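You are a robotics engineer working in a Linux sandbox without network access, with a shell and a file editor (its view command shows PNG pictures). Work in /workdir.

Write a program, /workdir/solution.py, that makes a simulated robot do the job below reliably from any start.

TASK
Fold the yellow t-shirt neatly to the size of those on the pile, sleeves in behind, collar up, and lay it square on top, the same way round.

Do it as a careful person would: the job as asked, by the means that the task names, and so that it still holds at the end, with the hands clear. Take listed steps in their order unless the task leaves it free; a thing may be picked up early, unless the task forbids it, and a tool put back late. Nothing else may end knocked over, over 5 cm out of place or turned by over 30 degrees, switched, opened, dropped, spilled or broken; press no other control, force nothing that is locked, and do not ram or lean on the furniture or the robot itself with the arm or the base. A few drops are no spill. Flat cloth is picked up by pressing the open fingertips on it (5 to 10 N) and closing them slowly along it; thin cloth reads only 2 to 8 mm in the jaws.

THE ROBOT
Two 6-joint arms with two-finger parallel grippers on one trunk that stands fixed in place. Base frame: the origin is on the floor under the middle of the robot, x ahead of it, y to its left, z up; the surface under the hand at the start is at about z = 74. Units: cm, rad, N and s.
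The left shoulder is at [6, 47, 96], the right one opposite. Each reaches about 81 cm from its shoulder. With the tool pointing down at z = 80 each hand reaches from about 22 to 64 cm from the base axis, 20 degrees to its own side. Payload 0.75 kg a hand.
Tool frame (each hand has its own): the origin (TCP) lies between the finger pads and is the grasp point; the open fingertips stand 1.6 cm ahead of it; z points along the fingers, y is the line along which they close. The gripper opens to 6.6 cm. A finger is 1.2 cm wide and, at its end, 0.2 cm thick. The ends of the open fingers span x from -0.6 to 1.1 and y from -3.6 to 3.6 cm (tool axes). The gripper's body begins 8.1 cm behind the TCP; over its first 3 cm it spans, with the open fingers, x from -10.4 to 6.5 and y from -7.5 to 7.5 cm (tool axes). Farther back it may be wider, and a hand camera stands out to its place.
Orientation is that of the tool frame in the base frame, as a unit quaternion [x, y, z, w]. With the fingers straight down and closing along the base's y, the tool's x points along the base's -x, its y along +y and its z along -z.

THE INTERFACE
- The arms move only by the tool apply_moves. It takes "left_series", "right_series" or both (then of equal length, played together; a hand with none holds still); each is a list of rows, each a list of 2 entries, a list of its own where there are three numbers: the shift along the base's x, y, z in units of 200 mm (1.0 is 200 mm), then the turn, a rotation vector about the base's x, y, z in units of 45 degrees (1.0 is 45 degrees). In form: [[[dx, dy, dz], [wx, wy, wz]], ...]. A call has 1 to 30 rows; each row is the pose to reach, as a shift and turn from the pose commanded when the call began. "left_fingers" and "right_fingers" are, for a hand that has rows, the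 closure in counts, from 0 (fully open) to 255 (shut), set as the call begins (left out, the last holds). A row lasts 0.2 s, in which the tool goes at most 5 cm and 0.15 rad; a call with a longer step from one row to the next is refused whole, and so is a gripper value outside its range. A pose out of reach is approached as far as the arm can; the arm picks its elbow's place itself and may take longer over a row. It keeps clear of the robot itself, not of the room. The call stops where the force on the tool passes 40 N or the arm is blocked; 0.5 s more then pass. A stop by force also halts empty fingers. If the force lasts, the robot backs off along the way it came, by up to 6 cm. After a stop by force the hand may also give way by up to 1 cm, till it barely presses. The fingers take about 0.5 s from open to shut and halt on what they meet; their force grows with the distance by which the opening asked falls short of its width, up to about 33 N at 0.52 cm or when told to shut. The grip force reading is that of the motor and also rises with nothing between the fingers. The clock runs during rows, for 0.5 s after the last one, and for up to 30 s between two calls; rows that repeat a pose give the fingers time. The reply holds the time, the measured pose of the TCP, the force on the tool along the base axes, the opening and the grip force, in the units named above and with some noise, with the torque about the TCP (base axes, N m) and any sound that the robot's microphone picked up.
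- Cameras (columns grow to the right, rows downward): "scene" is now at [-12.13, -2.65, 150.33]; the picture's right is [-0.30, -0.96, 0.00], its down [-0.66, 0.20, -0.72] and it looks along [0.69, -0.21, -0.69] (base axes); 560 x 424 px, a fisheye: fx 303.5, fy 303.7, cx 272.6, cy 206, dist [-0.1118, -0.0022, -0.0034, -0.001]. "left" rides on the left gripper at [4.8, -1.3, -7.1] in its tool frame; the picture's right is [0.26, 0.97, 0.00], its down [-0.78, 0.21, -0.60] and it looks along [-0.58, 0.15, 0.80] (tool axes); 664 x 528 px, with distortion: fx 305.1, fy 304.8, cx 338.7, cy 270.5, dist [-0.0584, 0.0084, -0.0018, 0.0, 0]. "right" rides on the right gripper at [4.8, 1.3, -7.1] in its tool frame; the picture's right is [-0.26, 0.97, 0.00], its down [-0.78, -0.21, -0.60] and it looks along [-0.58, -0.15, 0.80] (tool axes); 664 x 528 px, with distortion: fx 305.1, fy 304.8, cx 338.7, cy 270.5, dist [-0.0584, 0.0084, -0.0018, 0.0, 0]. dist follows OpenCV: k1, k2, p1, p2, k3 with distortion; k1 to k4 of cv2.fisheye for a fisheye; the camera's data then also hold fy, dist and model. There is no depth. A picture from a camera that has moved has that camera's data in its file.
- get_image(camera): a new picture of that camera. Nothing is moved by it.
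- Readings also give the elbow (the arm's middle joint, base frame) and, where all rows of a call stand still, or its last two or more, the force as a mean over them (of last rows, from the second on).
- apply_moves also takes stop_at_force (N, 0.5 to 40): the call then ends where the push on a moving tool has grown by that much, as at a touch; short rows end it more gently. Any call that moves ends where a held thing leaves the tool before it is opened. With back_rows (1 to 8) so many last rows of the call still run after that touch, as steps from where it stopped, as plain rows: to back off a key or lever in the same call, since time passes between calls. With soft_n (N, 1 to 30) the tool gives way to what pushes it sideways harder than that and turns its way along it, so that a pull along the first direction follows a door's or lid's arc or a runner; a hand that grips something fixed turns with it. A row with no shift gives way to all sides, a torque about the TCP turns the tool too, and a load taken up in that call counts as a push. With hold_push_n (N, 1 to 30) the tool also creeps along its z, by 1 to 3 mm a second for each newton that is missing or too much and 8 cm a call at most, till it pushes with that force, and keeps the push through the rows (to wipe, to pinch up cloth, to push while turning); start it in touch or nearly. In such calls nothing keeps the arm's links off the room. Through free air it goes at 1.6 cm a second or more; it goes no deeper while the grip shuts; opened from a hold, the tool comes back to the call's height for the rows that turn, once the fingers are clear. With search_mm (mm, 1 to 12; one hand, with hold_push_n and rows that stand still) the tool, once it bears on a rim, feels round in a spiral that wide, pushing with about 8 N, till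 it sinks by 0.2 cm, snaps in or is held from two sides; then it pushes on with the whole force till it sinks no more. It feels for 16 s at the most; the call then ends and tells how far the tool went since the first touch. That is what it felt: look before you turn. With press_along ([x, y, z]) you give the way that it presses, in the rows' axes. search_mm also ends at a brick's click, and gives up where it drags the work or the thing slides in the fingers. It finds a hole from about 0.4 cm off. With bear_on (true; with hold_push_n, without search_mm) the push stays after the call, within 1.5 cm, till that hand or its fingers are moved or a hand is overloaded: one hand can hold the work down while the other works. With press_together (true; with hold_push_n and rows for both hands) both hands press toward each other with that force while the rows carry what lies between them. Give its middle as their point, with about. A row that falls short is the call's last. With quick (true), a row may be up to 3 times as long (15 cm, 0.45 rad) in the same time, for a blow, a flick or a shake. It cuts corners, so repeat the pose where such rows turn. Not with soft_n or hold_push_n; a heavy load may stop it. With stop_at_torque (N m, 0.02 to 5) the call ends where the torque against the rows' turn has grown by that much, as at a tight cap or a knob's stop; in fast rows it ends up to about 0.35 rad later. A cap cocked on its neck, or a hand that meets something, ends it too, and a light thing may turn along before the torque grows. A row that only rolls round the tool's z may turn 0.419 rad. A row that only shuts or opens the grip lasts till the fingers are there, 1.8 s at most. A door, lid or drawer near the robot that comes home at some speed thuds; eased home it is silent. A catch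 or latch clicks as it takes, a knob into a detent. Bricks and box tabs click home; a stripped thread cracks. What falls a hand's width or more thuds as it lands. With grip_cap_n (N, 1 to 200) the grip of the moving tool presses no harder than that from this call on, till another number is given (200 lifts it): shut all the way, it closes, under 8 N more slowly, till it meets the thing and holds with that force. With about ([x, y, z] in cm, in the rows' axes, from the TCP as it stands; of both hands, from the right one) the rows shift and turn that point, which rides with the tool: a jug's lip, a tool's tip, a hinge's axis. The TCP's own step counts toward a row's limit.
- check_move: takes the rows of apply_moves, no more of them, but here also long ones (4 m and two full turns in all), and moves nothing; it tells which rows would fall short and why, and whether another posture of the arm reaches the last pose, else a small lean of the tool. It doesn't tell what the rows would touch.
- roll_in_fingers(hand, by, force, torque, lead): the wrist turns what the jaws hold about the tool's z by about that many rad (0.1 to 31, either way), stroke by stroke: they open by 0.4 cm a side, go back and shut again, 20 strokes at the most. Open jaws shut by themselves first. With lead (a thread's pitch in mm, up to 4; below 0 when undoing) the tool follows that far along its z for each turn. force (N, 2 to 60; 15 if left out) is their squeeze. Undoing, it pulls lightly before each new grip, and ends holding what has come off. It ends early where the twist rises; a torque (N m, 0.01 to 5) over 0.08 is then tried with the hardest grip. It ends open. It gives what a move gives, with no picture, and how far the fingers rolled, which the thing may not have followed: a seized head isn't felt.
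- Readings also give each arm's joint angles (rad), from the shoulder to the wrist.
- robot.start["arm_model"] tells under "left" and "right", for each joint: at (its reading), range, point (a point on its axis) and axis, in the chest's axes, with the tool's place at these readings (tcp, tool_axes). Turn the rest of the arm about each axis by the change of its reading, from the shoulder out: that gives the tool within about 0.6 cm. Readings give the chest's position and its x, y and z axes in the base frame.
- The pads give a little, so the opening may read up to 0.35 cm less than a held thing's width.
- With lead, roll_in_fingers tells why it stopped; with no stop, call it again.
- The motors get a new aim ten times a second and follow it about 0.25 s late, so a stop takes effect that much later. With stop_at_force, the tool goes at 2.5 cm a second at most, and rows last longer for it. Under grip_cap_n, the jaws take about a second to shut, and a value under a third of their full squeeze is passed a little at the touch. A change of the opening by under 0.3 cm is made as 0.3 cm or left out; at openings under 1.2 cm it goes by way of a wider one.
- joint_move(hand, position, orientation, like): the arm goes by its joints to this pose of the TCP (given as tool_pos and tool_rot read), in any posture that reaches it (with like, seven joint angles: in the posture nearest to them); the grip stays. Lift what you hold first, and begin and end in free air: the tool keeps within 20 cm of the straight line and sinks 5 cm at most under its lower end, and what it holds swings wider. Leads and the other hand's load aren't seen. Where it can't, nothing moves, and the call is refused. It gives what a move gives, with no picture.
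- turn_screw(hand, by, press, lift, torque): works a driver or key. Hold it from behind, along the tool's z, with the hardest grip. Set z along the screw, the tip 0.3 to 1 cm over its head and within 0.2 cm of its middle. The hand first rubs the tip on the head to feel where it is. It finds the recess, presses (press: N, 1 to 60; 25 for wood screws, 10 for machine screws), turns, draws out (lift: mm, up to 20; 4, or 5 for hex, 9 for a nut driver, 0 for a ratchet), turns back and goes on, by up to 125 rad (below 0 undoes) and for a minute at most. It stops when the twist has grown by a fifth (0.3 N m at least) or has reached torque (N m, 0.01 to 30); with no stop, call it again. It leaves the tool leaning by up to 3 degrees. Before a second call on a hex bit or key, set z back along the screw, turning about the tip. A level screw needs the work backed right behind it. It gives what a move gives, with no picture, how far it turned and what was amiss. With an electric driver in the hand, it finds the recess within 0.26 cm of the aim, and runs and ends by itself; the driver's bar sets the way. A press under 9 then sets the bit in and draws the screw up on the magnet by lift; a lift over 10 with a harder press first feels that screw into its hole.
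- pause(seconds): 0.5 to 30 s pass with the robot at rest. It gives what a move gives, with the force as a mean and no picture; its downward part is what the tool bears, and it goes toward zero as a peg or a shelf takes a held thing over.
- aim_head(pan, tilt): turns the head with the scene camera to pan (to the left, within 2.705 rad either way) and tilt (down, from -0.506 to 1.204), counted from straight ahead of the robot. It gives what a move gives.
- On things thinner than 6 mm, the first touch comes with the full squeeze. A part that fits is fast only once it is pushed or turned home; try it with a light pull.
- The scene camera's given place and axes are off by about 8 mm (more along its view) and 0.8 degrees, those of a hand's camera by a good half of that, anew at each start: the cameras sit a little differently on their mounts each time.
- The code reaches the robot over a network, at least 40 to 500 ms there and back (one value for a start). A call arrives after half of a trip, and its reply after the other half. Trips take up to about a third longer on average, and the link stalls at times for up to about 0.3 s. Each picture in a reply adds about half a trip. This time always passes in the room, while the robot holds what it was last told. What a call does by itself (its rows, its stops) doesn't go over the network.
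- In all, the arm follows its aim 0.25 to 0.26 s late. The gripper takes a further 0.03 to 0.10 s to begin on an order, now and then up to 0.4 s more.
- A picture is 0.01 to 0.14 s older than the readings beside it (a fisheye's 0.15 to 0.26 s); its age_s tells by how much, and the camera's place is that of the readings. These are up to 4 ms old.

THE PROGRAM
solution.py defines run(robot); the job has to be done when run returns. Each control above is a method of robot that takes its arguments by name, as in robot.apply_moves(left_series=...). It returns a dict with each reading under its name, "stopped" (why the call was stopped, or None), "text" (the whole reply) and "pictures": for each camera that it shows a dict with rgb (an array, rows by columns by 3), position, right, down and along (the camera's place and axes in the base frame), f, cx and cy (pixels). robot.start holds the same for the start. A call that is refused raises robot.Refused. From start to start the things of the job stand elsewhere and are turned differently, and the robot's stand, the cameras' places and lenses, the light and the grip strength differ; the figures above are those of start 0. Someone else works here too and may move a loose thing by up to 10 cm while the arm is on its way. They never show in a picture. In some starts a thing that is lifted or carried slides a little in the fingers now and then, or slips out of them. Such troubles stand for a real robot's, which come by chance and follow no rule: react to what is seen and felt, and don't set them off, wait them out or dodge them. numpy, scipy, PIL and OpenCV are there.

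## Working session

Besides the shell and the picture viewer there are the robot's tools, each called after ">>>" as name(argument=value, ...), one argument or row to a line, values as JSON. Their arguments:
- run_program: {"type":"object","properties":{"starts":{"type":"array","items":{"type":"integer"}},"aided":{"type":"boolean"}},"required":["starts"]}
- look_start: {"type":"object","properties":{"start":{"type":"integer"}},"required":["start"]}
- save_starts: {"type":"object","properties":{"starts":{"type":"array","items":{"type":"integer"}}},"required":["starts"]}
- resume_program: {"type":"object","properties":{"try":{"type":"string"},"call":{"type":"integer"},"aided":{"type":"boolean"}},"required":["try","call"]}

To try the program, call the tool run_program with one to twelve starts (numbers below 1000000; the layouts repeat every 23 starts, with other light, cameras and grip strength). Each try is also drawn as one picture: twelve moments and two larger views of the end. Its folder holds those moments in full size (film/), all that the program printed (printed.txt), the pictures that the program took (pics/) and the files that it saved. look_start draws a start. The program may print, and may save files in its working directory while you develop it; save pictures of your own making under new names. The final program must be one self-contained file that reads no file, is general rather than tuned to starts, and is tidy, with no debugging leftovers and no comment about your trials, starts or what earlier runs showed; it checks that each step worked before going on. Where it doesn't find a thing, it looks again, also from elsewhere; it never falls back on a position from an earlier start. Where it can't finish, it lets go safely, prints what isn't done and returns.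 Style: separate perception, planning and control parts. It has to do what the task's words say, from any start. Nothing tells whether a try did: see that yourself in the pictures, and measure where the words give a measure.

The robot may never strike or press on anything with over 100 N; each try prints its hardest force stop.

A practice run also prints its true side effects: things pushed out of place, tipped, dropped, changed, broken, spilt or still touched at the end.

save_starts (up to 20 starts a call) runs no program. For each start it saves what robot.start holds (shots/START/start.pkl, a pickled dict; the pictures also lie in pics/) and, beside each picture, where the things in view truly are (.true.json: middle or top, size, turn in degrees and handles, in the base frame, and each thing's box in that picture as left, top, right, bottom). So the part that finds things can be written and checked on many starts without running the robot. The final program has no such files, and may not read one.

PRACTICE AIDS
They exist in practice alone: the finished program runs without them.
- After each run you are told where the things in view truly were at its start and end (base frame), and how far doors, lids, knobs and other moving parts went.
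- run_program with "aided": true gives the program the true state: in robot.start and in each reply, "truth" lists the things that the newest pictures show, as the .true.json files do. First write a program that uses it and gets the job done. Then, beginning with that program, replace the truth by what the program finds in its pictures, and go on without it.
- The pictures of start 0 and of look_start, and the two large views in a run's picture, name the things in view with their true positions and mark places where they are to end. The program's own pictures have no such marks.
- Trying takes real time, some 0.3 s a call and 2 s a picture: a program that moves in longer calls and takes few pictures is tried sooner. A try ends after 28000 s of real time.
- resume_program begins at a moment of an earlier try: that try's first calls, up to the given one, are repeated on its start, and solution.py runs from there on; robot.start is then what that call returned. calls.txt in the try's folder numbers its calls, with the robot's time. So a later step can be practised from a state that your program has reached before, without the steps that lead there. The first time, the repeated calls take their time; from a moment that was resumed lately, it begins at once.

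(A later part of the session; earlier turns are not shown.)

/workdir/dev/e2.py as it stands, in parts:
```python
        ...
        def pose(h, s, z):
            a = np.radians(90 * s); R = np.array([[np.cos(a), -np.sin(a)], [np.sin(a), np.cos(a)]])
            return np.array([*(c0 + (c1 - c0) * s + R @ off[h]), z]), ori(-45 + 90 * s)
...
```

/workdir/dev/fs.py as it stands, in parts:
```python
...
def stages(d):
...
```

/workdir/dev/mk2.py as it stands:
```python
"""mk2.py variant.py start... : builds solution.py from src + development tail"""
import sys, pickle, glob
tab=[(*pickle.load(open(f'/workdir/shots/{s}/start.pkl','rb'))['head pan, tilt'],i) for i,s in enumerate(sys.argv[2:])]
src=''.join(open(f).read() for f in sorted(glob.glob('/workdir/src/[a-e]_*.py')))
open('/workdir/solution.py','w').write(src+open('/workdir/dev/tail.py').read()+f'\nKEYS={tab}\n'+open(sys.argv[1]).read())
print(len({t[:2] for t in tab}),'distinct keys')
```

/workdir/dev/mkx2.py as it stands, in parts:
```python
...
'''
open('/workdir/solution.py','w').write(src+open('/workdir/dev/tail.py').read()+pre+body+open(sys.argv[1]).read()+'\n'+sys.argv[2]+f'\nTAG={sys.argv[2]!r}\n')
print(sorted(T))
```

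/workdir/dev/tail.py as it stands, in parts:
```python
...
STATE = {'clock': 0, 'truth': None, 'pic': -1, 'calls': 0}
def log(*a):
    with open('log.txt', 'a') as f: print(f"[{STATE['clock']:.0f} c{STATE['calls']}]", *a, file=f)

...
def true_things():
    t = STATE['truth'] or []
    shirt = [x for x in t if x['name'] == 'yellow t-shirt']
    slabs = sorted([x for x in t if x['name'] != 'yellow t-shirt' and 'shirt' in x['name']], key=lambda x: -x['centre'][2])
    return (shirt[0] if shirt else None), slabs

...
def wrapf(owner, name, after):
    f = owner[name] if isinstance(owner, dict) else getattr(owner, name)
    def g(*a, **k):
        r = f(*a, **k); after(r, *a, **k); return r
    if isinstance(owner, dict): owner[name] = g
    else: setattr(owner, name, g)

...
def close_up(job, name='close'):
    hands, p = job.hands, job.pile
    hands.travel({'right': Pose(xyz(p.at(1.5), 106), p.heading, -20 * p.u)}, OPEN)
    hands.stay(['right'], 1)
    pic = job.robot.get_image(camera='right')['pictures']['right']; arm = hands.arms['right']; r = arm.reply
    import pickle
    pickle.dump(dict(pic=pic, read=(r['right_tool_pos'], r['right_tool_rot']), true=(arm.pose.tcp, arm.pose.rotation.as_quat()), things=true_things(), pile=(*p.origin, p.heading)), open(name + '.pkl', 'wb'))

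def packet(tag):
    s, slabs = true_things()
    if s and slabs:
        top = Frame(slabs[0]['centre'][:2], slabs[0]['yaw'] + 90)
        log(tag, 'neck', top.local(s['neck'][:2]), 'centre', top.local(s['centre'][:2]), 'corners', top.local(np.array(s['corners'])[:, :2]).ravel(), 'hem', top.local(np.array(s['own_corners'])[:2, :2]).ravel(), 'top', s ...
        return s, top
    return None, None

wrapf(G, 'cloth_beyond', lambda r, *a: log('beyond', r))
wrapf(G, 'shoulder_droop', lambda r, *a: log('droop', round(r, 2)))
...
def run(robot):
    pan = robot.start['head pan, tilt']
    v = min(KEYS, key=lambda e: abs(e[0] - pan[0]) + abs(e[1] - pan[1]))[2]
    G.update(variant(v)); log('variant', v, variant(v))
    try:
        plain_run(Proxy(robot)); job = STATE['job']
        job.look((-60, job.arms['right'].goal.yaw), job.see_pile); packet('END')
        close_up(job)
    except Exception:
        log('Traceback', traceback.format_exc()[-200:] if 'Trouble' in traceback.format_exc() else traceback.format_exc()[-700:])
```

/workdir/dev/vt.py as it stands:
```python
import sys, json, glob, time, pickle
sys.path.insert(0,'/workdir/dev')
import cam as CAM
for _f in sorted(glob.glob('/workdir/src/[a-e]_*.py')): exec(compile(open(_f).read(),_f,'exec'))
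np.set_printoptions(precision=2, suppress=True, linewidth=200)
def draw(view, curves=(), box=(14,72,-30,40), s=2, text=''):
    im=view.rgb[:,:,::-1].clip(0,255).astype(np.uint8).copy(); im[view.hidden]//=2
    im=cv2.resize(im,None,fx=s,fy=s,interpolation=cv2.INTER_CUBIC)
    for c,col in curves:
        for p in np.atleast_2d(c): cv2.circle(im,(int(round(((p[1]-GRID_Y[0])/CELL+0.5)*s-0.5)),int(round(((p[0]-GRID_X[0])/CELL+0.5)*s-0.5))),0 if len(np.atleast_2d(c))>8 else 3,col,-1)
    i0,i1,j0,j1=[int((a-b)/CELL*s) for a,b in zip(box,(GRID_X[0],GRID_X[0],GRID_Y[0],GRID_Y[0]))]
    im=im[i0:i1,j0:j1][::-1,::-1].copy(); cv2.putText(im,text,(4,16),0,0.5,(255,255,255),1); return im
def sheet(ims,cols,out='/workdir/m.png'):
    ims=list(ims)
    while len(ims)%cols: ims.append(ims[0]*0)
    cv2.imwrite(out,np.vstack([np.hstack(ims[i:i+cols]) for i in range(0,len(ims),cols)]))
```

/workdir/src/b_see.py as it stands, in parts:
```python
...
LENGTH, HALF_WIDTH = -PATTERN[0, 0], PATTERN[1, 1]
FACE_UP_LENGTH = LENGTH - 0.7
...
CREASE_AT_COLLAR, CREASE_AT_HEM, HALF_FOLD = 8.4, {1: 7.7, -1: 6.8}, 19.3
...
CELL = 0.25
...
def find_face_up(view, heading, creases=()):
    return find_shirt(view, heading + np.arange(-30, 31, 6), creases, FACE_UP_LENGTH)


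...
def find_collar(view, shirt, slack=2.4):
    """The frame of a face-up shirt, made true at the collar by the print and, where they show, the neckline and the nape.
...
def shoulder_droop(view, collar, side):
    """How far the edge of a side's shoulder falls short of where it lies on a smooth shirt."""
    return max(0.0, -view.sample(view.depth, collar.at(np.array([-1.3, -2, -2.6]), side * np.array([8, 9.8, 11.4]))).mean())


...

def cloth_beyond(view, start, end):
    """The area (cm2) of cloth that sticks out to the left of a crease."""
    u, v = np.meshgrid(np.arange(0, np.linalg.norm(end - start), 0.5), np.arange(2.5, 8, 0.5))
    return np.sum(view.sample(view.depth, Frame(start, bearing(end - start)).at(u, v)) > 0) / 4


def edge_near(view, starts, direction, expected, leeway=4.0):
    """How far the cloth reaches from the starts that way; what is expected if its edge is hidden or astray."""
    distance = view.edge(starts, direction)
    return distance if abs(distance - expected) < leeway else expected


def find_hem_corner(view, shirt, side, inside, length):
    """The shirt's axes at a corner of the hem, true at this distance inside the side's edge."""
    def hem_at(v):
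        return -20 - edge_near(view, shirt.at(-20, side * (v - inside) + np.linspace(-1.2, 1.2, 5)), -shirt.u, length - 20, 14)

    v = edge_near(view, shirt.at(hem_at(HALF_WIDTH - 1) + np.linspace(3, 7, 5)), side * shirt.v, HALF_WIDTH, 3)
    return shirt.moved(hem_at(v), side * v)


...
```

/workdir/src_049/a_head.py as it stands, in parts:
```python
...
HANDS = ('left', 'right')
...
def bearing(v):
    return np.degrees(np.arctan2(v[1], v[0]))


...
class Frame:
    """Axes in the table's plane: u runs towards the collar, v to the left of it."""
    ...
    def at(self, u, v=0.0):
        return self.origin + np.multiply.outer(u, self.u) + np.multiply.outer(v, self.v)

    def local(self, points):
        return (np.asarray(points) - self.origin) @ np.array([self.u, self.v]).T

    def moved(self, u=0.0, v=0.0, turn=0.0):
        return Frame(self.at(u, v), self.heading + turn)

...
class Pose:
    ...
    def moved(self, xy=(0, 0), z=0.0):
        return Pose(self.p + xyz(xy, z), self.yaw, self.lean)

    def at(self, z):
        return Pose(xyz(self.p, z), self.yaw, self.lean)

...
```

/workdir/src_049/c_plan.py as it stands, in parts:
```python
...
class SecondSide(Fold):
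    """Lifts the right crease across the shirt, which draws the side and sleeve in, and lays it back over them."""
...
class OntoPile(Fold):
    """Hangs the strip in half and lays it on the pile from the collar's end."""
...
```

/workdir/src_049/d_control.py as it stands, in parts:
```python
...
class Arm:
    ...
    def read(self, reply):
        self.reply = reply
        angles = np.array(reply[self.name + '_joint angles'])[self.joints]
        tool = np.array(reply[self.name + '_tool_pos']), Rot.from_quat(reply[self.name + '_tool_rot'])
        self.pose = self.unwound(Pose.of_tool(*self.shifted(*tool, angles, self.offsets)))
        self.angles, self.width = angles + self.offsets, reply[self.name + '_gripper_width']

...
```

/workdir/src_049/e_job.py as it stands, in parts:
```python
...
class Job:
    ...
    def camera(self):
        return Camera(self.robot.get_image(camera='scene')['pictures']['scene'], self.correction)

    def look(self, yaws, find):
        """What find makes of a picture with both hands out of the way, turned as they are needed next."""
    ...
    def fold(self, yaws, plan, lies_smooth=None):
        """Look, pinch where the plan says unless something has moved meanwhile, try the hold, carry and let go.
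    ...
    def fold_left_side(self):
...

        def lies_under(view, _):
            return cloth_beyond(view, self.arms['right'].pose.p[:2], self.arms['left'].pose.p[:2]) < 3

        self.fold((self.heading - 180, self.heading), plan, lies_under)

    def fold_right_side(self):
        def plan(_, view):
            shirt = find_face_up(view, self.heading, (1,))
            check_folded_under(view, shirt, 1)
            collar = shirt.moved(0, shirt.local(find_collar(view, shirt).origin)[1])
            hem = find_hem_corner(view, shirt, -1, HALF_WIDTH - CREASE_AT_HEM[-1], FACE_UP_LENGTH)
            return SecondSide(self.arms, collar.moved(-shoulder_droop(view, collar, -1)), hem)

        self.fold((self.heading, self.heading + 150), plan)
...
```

```bash
cd /workdir; python - <<'E'
p='src/b_see.py'; s=open(p).read()
old=s[s.index("def cloth_beyond("):s.index("def edge_near(")]
s=s.replace(old,'''def lies_flat_beside(view, hem_end, collar_end):
    """Whether a shirt that is held by its left crease lies at its full width to the right of it, and nothing to the left."""
    u, v = Frame(hem_end, bearing(collar_end - hem_end)).local(view.xy[view.cloth]).T
    beyond = (u > 0) & (u < np.linalg.norm(collar_end - hem_end)) & (v > 2.5) & (v < 8)
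    return beyond.sum() * CELL ** 2 < 3 and np.any((np.abs(u - 1) < 5) & (v < -18) & (v > -24))


''')
open(p,'w').write(s)
p='src/e_job.py'; s=open(p).read()
s=s.replace('''        def lies_under(view, _):
            return cloth_beyond(view, self.arms['right'].pose.p[:2], self.arms['left'].pose.p[:2]) < 3

        self.fold((self.heading - 180, self.heading), plan, lies_under)
''','''        def lies_smooth(view, _):
            return lies_flat_beside(view, self.arms['right'].pose.p[:2], self.arms['left'].pose.p[:2])

        self.fold((self.heading - 180, self.heading), plan, lies_smooth)
''')
s=s.replace('''            hem = find_hem_corner(view, shirt, -1, HALF_WIDTH - CREASE_AT_HEM[-1], FACE_UP_LENGTH)
            return SecondSide(self.arms, collar.moved(-shoulder_droop(view, collar, -1)), hem)
''','''            hem = find_hem_corner(view, shirt, -1, HALF_WIDTH - CREASE_AT_HEM[-1], FACE_UP_LENGTH)
            return SecondSide(self.arms, collar.moved(-shoulder_droop(view, collar, -1), left_excess(view, collar)), hem)
''')
open(p,'w').write(s)
p='src/b_see.py'; s=open(p).read()
s=s.replace('''def find_hem_corner(''','''def left_excess(view, collar):
    """How much farther from the collar than meant the left crease has come to lie; the right one makes up for it."""
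    meant = CREASE_AT_COLLAR + 0.3
    return np.clip(1.3 * (edge_near(view, collar.at(np.linspace(-6, -4, 5)), collar.v, meant, 2.5) - meant), -1.3, 0.8)


def find_hem_corner(''')
open(p,'w').write(s)
p='dev/tail.py'; s=open(p).read()
s=s.replace("wrapf(G, 'cloth_beyond', lambda r, *a: log('beyond', r))","wrapf(G, 'lies_flat_beside', lambda r, *a: log('flat', r))\nwrapf(G, 'left_excess', lambda r, *a: log('excess', round(r, 2)))\nwrapf(G, 'left_shoulder_is_smooth', lambda r, *a: log('smooth', r))")
s=s.replace("""        job.look((-60, job.arms['right'].goal.yaw), job.see_pile); packet('END')
        close_up(job)""","""        close_up(job); job.look((-60, job.arms['right'].goal.yaw), job.see_pile); packet('END')""")
open(p,'w').write(s)
E
cat > dev/w16.py <<'E'
USE_TRUTH = False
def variant(v):
    OntoPile.SLANT = (0.15, 0.3, 0.45)[v % 3]
    return dict(V=v)
#---
wrapf(Hands, 'pick_up', lambda r, self, fold, t: STATE.update(fold=fold, n=0))
def hang(r, self, way, **k):
    if isinstance(STATE.get('fold'), OntoPile) and STATE['n'] is not None:
        STATE['n'] += 1
        if STATE['n'] in (1, 3, 4, 6):
            STATE['job'].camera(); s, _ = true_things(); l, r = (self.arms[h].pose.p for h in HANDS)
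            f = Frame((l + r)[:2] / 2, self.arms['left'].goal.yaw + 90)
            if s: log('hang', STATE['n'], 'z %.1f %.1f' % (l[2], r[2]), f.local(l[:2]), *[np.r_[f.local(q[:2]), q[2] - l[2]] for q in s['own_corners'] + [s['neck']]])
wrapf(Hands, 'follow', hang)
E
```

```text
(no output)
```

>>> save_starts(
  starts=[513,516,517,519,503,502,514,530,531,532,533,534],
)

```text
shots/513: start.pkl, pics/000_scene.true.json, pics/000_right.true.json, pics/000_left.true.json
shots/516: start.pkl, pics/000_scene.true.json, pics/000_right.true.json, pics/000_left.true.json
shots/517: start.pkl, pics/000_scene.true.json, pics/000_right.true.json, pics/000_left.true.json
shots/519: start.pkl, pics/000_scene.true.json, pics/000_right.true.json, pics/000_left.true.json
shots/503: start.pkl, pics/000_scene.true.json, pics/000_right.true.json, pics/000_left.true.json
shots/502: start.pkl, pics/000_scene.true.json, pics/000_right.true.json, pics/000_left.true.json
shots/514: start.pkl, pics/000_scene.true.json, pics/000_right.true.json, pics/000_left.true.json
shots/530: start.pkl, pics/000_scene.true.json, pics/000_right.true.json, pics/000_left.true.json
shots/531: start.pkl, pics/000_scene.true.json, pics/000_right.true.json, pics/000_left.true.json
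shots/532: start.pkl, pics/000_scene.true.json, pics/000_right.true.json, pics/000_left.true.json
shots/533: start.pkl, pics/000_scene.true.json, pics/000_right.true.json, pics/000_left.true.json
shots/534: start.pkl, pics/000_scene.true.json, pics/000_right.true.json, pics/000_left.true.json
```

```bash
cd /workdir; python dev/mk2.py dev/w16.py 513 516 517 519 503 502 514 530 531 532 533 534; python -c "import solution"; cd dev; python - <<'E'
from fs import *
for d in sorted(glob.glob('/workdir/runs/050_start51[2-9]')):
    held,one,strip=stages(d); f=find_face_up(one,15,(1,)); a=f.moved(0,f.local(find_collar(one,f).origin)[1])
    print(d[-3:],round(left_excess(one,a),2),lies_flat_beside(held,a.at(-35,5.6),a.at(-4.7,6.3)))
E
```

```text
12 distinct keys
512 0.8 True
513 0.65 True
514 -1.3 True
515 -1.3 True
516 0.65 True
517 -0.52 False
518 0.52 True
519 -0.78 True
```

>>> run_program(
  starts=[513,516,517,519,503,502,514,530,531,532,533,534],
  aided=true,
)

```text
start 513: the program ran to its end; ended at 399 s after 225 calls; force stops 0; side effects: hw tee is still touched; picture: runs/052_start513/film.png
truly, at the start (base frame, cm): yellow t-shirt middle [40.6, -1.0, 74.2], its own corners (two of the hem, then the upper outer ends) [[20.1, -16.1, 74.2], [20.1, 14.1, 74.3], [50.7, 22.0, 74.3], [50.7, -24.0, 74.3]], the middle of its top edge [58.6, -1.0, 74.2], 100% lying open; folded yellow t-shirt middle [28.9, -31.0, 77.0], turned -90.0 degrees; folded yellow t-shirt middle [29.5, -31.7, 75.0], turned -93.0 degrees
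truly, at the end (base frame, cm): yellow t-shirt middle [26.5, -30.0, 79.6], its own corners (two of the hem, then the upper outer ends) [[31.2, -27.1, 78.9], [31.4, -35.7, 78.5], [33.8, -26.9, 79.4], [31.6, -31.6, 78.3]], the middle of its top edge [37.2, -29.9, 78.2], 29% lying open; folded yellow t-shirt middle [27.9, -30.0, 77.0], turned -90.0 degrees; folded yellow t-shirt middle [28.3, -31.0, 75.0], turned -90.0 degrees

start 516: the program ran to its end; ended at 224 s after 118 calls; force stops 0; side effects: none; picture: runs/052_start516/film.png
truly, at the start (base frame, cm): yellow t-shirt middle [41.4, 14.4, 74.2], its own corners (two of the hem, then the upper outer ends) [[20.1, 0.5, 74.2], [21.8, 30.5, 74.2], [52.8, 36.8, 74.3], [50.2, -9.2, 74.3]], the middle of its top edge [59.4, 13.4, 74.2], 100% lying open; folded yellow t-shirt middle [34.7, -26.8, 77.0], turned -81.0 degrees; folded yellow t-shirt middle [35.4, -27.0, 75.0], turned -83.0 degrees
truly, at the end (base frame, cm): yellow t-shirt middle [33.8, -27.2, 79.5], its own corners (two of the hem, then the upper outer ends) [[39.7, -22.4, 78.5], [40.5, -31.4, 78.7], [41.0, -22.8, 78.9], [40.2, -31.1, 79.1]], the middle of its top edge [44.6, -25.6, 78.1], 28% lying open; folded yellow t-shirt middle [34.8, -26.8, 77.0], turned -81.0 degrees; folded yellow t-shirt middle [35.3, -25.7, 75.0], turned -81.0 degrees

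start 517: the program ran to its end; ended at 289 s after 177 calls; force stops 0; side effects: none; picture: runs/052_start517/film.png
truly, at the start (base frame, cm): yellow t-shirt middle [40.0, 14.1, 74.2], its own corners (two of the hem, then the upper outer ends) [[18.9, -0.1, 74.2], [20.1, 29.9, 74.3], [51.0, 36.7, 74.3], [49.2, -9.3, 74.3]], the middle of its top edge [58.0, 13.4, 74.2], 100% lying open; folded yellow t-shirt middle [31.2, -26.0, 77.0], turned -78.0 degrees; folded yellow t-shirt middle [31.9, -26.2, 75.0], turned -81.0 degrees
truly, at the end (base frame, cm): yellow t-shirt middle [29.7, -25.3, 79.5], its own corners (two of the hem, then the upper outer ends) [[34.6, -16.8, 78.4], [35.9, -28.8, 78.6], [35.0, -22.8, 78.4], [34.7, -23.5, 78.3]], the middle of its top edge [39.9, -22.2, 78.3], 30% lying open; folded yellow t-shirt middle [30.9, -25.1, 77.0], turned -73.0 degrees; folded yellow t-shirt middle [32.5, -25.3, 75.0], turned -74.0 degrees

start 519: the program ran to its end; ended at 225 s after 139 calls; force stops 0; side effects: none; picture: runs/052_start519/film.png
truly, at the start (base frame, cm): yellow t-shirt middle [40.6, 9.0, 74.2], its own corners (two of the hem, then the upper outer ends) [[20.1, -6.1, 74.2], [20.1, 24.1, 74.3], [50.7, 32.0, 74.3], [50.7, -14.0, 74.3]], the middle of its top edge [58.6, 9.0, 74.2], 100% lying open; folded yellow t-shirt middle [39.4, -27.5, 77.0], turned -100.0 degrees; folded yellow t-shirt middle [39.7, -28.3, 75.0], turned -103.0 degrees
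truly, at the end (base frame, cm): yellow t-shirt middle [39.1, -26.2, 79.2], its own corners (two of the hem, then the upper outer ends) [[45.9, -23.1, 78.5], [42.1, -34.4, 79.5], [46.7, -24.2, 79.2], [45.3, -26.9, 78.2]], the middle of its top edge [50.5, -25.6, 77.6], 33% lying open; folded yellow t-shirt middle [39.3, -27.7, 77.0], turned -102.0 degrees; folded yellow t-shirt middle [39.7, -27.1, 75.0], turned -104.0 degrees

start 503: the program ran to its end; ended at 220 s after 134 calls; force stops 0; side effects: none; picture: runs/052_start503/film.png
truly, at the start (base frame, cm): yellow t-shirt middle [45.6, -11.0, 74.2], its own corners (two of the hem, then the upper outer ends) [[25.1, -26.1, 74.2], [25.1, 4.1, 74.3], [55.7, 12.0, 74.3], [55.7, -34.0, 74.3]], the middle of its top edge [63.6, -11.0, 74.2], 100% lying open; folded yellow t-shirt middle [46.9, -47.7, 77.0], turned -92.0 degrees; folded yellow t-shirt middle [47.4, -48.4, 75.0], turned -94.0 degrees
truly, at the end (base frame, cm): yellow t-shirt middle [46.0, -47.0, 79.3], its own corners (two of the hem, then the upper outer ends) [[52.2, -44.4, 78.6], [51.1, -52.4, 78.6], [53.4, -45.4, 79.1], [52.7, -47.7, 78.2]], the middle of its top edge [57.2, -46.6, 77.6], 32% lying open; folded yellow t-shirt middle [46.7, -47.6, 77.0], turned -92.0 degrees; folded yellow t-shirt middle [47.4, -46.0, 75.0], turned -88.0 degrees

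start 502: the program ran to its end; ended at 212 s after 131 calls; force stops 0; side effects: none; picture: runs/052_start502/film.png
truly, at the start (base frame, cm): yellow t-shirt middle [46.6, -4.7, 74.2], its own corners (two of the hem, then the upper outer ends) [[25.0, -18.3, 74.2], [27.2, 11.8, 74.2], [58.3, 17.5, 74.3], [55.0, -28.4, 74.3]], the middle of its top edge [64.5, -6.1, 74.2], 100% lying open; folded yellow t-shirt middle [35.5, -45.0, 77.0], turned -96.0 degrees; folded yellow t-shirt middle [35.9, -45.7, 75.0], turned -99.0 degrees
truly, at the end (base frame, cm): yellow t-shirt middle [33.5, -43.8, 79.4], its own corners (two of the hem, then the upper outer ends) [[40.7, -37.9, 78.3], [38.2, -50.5, 79.1], [40.5, -42.1, 79.3], [38.2, -43.7, 78.6]], the middle of its top edge [44.6, -45.1, 78.2], 31% lying open; folded yellow t-shirt middle [34.9, -44.3, 77.0], turned -97.0 degrees; folded yellow t-shirt middle [35.5, -43.0, 75.0], turned -94.0 degrees

start 514: the program ran to its end; ended at 319 s after 185 calls; force stops 0; side effects: none; picture: runs/052_start514/film.png
truly, at the start (base frame, cm): yellow t-shirt middle [50.5, 13.2, 74.2], its own corners (two of the hem, then the upper outer ends) [[30.0, -1.9, 74.2], [29.9, 28.2, 74.2], [60.5, 36.3, 74.3], [60.7, -9.8, 74.3]], the middle of its top edge [68.5, 13.3, 74.2], 100% lying open; folded yellow t-shirt middle [49.7, -25.7, 77.0], turned -83.0 degrees; folded yellow t-shirt middle [50.4, -26.0, 75.0], turned -86.0 degrees
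truly, at the end (base frame, cm): yellow t-shirt middle [49.6, -24.9, 79.4], its own corners (two of the hem, then the upper outer ends) [[57.1, -20.1, 78.6], [55.3, -30.1, 78.7], [57.1, -22.2, 78.5], [55.9, -28.0, 78.2]], the middle of its top edge [59.8, -22.4, 77.9], 28% lying open; folded yellow t-shirt middle [49.8, -25.9, 77.0], turned -85.0 degrees; folded yellow t-shirt middle [51.1, -26.4, 75.0], turned -84.0 degrees

start 530: the program ran to its end; ended at 263 s after 155 calls; force stops 1, the hardest at 40 N; side effects: none; picture: runs/052_start530/film.png
truly, at the start (base frame, cm): yellow t-shirt middle [40.6, -6.0, 74.2], its own corners (two of the hem, then the upper outer ends) [[20.1, -21.1, 74.2], [20.1, 9.1, 74.3], [50.7, 17.0, 74.3], [50.7, -29.0, 74.3]], the middle of its top edge [58.6, -6.0, 74.2], 100% lying open; folded yellow t-shirt middle [33.6, -38.9, 77.0], turned -92.0 degrees; folded yellow t-shirt middle [34.1, -39.6, 75.0], turned -95.0 degrees
truly, at the end (base frame, cm): yellow t-shirt middle [32.7, -38.4, 79.3], its own corners (two of the hem, then the upper outer ends) [[38.9, -33.4, 78.9], [39.8, -39.9, 78.6], [38.3, -33.8, 79.8], [39.9, -39.9, 78.8]], the middle of its top edge [43.5, -38.9, 77.9], 29% lying open; folded yellow t-shirt middle [33.2, -38.9, 77.0], turned -86.0 degrees; folded yellow t-shirt middle [34.0, -37.8, 75.0], turned -87.0 degrees

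start 531: the program ran to its end; ended at 276 s after 156 calls; force stops 0; side effects: none; picture: runs/052_start531/film.png
truly, at the start (base frame, cm): yellow t-shirt middle [50.6, 9.0, 74.2], its own corners (two of the hem, then the upper outer ends) [[30.1, -6.1, 74.2], [30.1, 24.1, 74.3], [60.7, 32.0, 74.3], [60.7, -14.0, 74.3]], the middle of its top edge [68.6, 9.0, 74.2], 100% lying open; folded yellow t-shirt middle [44.1, -27.0, 77.0], turned -72.0 degrees; folded yellow t-shirt middle [44.8, -27.1, 75.0], turned -74.0 degrees
truly, at the end (base frame, cm): yellow t-shirt middle [43.2, -26.4, 79.3], its own corners (two of the hem, then the upper outer ends) [[47.6, -18.7, 79.0], [50.9, -29.3, 78.5], [48.3, -22.0, 79.7], [50.3, -25.2, 78.2]], the middle of its top edge [53.7, -23.9, 78.3], 30% lying open; folded yellow t-shirt middle [44.3, -26.1, 77.0], turned -70.0 degrees; folded yellow t-shirt middle [45.3, -26.4, 75.0], turned -70.0 degrees

start 532: the program ran to its end; ended at 260 s after 131 calls; force stops 0; side effects: none; picture: runs/052_start532/film.png
truly, at the start (base frame, cm): yellow t-shirt middle [45.6, -6.0, 74.2], its own corners (two of the hem, then the upper outer ends) [[25.1, -21.1, 74.2], [25.1, 9.1, 74.3], [55.7, 17.0, 74.3], [55.7, -29.0, 74.3]], the middle of its top edge [63.6, -6.0, 74.2], 100% lying open; folded yellow t-shirt middle [41.4, -41.6, 77.0], turned -72.0 degrees; folded yellow t-shirt middle [42.2, -41.7, 75.0], turned -75.0 degrees
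truly, at the end (base frame, cm): yellow t-shirt middle [39.5, -40.2, 79.4], its own corners (two of the hem, then the upper outer ends) [[44.1, -34.5, 78.8], [47.1, -42.8, 78.7], [45.8, -36.0, 78.8], [45.1, -39.3, 78.4]], the middle of its top edge [49.6, -37.2, 78.2], 30% lying open; folded yellow t-shirt middle [40.7, -39.9, 77.0], turned -71.0 degrees; folded yellow t-shirt middle [40.9, -38.3, 75.0], turned -71.0 degrees

start 533: the program ran to its end; ended at 241 s after 138 calls; force stops 1, the hardest at 40 N; side effects: none; picture: runs/052_start533/film.png
truly, at the start (base frame, cm): yellow t-shirt middle [45.6, -6.0, 74.2], its own corners (two of the hem, then the upper outer ends) [[25.1, -21.1, 74.2], [25.1, 9.1, 74.3], [55.7, 17.0, 74.3], [55.7, -29.0, 74.3]], the middle of its top edge [63.6, -6.0, 74.2], 100% lying open; folded yellow t-shirt middle [35.7, -41.7, 77.0], turned -95.0 degrees; folded yellow t-shirt middle [36.2, -42.4, 75.0], turned -97.0 degrees
truly, at the end (base frame, cm): yellow t-shirt middle [34.4, -40.0, 79.6], its own corners (two of the hem, then the upper outer ends) [[39.3, -35.5, 78.6], [39.7, -46.5, 79.1], [40.0, -35.3, 79.4], [40.1, -41.0, 78.2]], the middle of its top edge [45.0, -42.0, 78.2], 29% lying open; folded yellow t-shirt middle [35.4, -40.3, 77.0], turned -93.0 degrees; folded yellow t-shirt middle [36.2, -39.5, 75.0], turned -93.0 degrees

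start 534: the program ran to its end; ended at 215 s after 108 calls; force stops 0; side effects: none; picture: runs/052_start534/film.png
truly, at the start (base frame, cm): yellow t-shirt middle [45.6, 9.0, 74.2], its own corners (two of the hem, then the upper outer ends) [[25.1, -6.1, 74.2], [25.1, 24.1, 74.3], [55.7, 32.0, 74.3], [55.7, -14.0, 74.3]], the middle of its top edge [63.6, 9.0, 74.2], 100% lying open; folded yellow t-shirt middle [39.4, -26.5, 77.0], turned -60.0 degrees; folded yellow t-shirt middle [40.1, -26.8, 75.0], turned -63.0 degrees
truly, at the end (base frame, cm): yellow t-shirt middle [38.8, -27.5, 79.5], its own corners (two of the hem, then the upper outer ends) [[42.4, -20.1, 78.6], [46.7, -31.1, 78.5], [45.3, -24.7, 78.7], [42.4, -25.2, 78.4]], the middle of its top edge [48.4, -22.9, 78.3], 31% lying open; folded yellow t-shirt middle [39.5, -27.2, 77.0], turned -67.0 degrees; folded yellow t-shirt middle [39.7, -26.0, 75.0], turned -66.0 degrees
```

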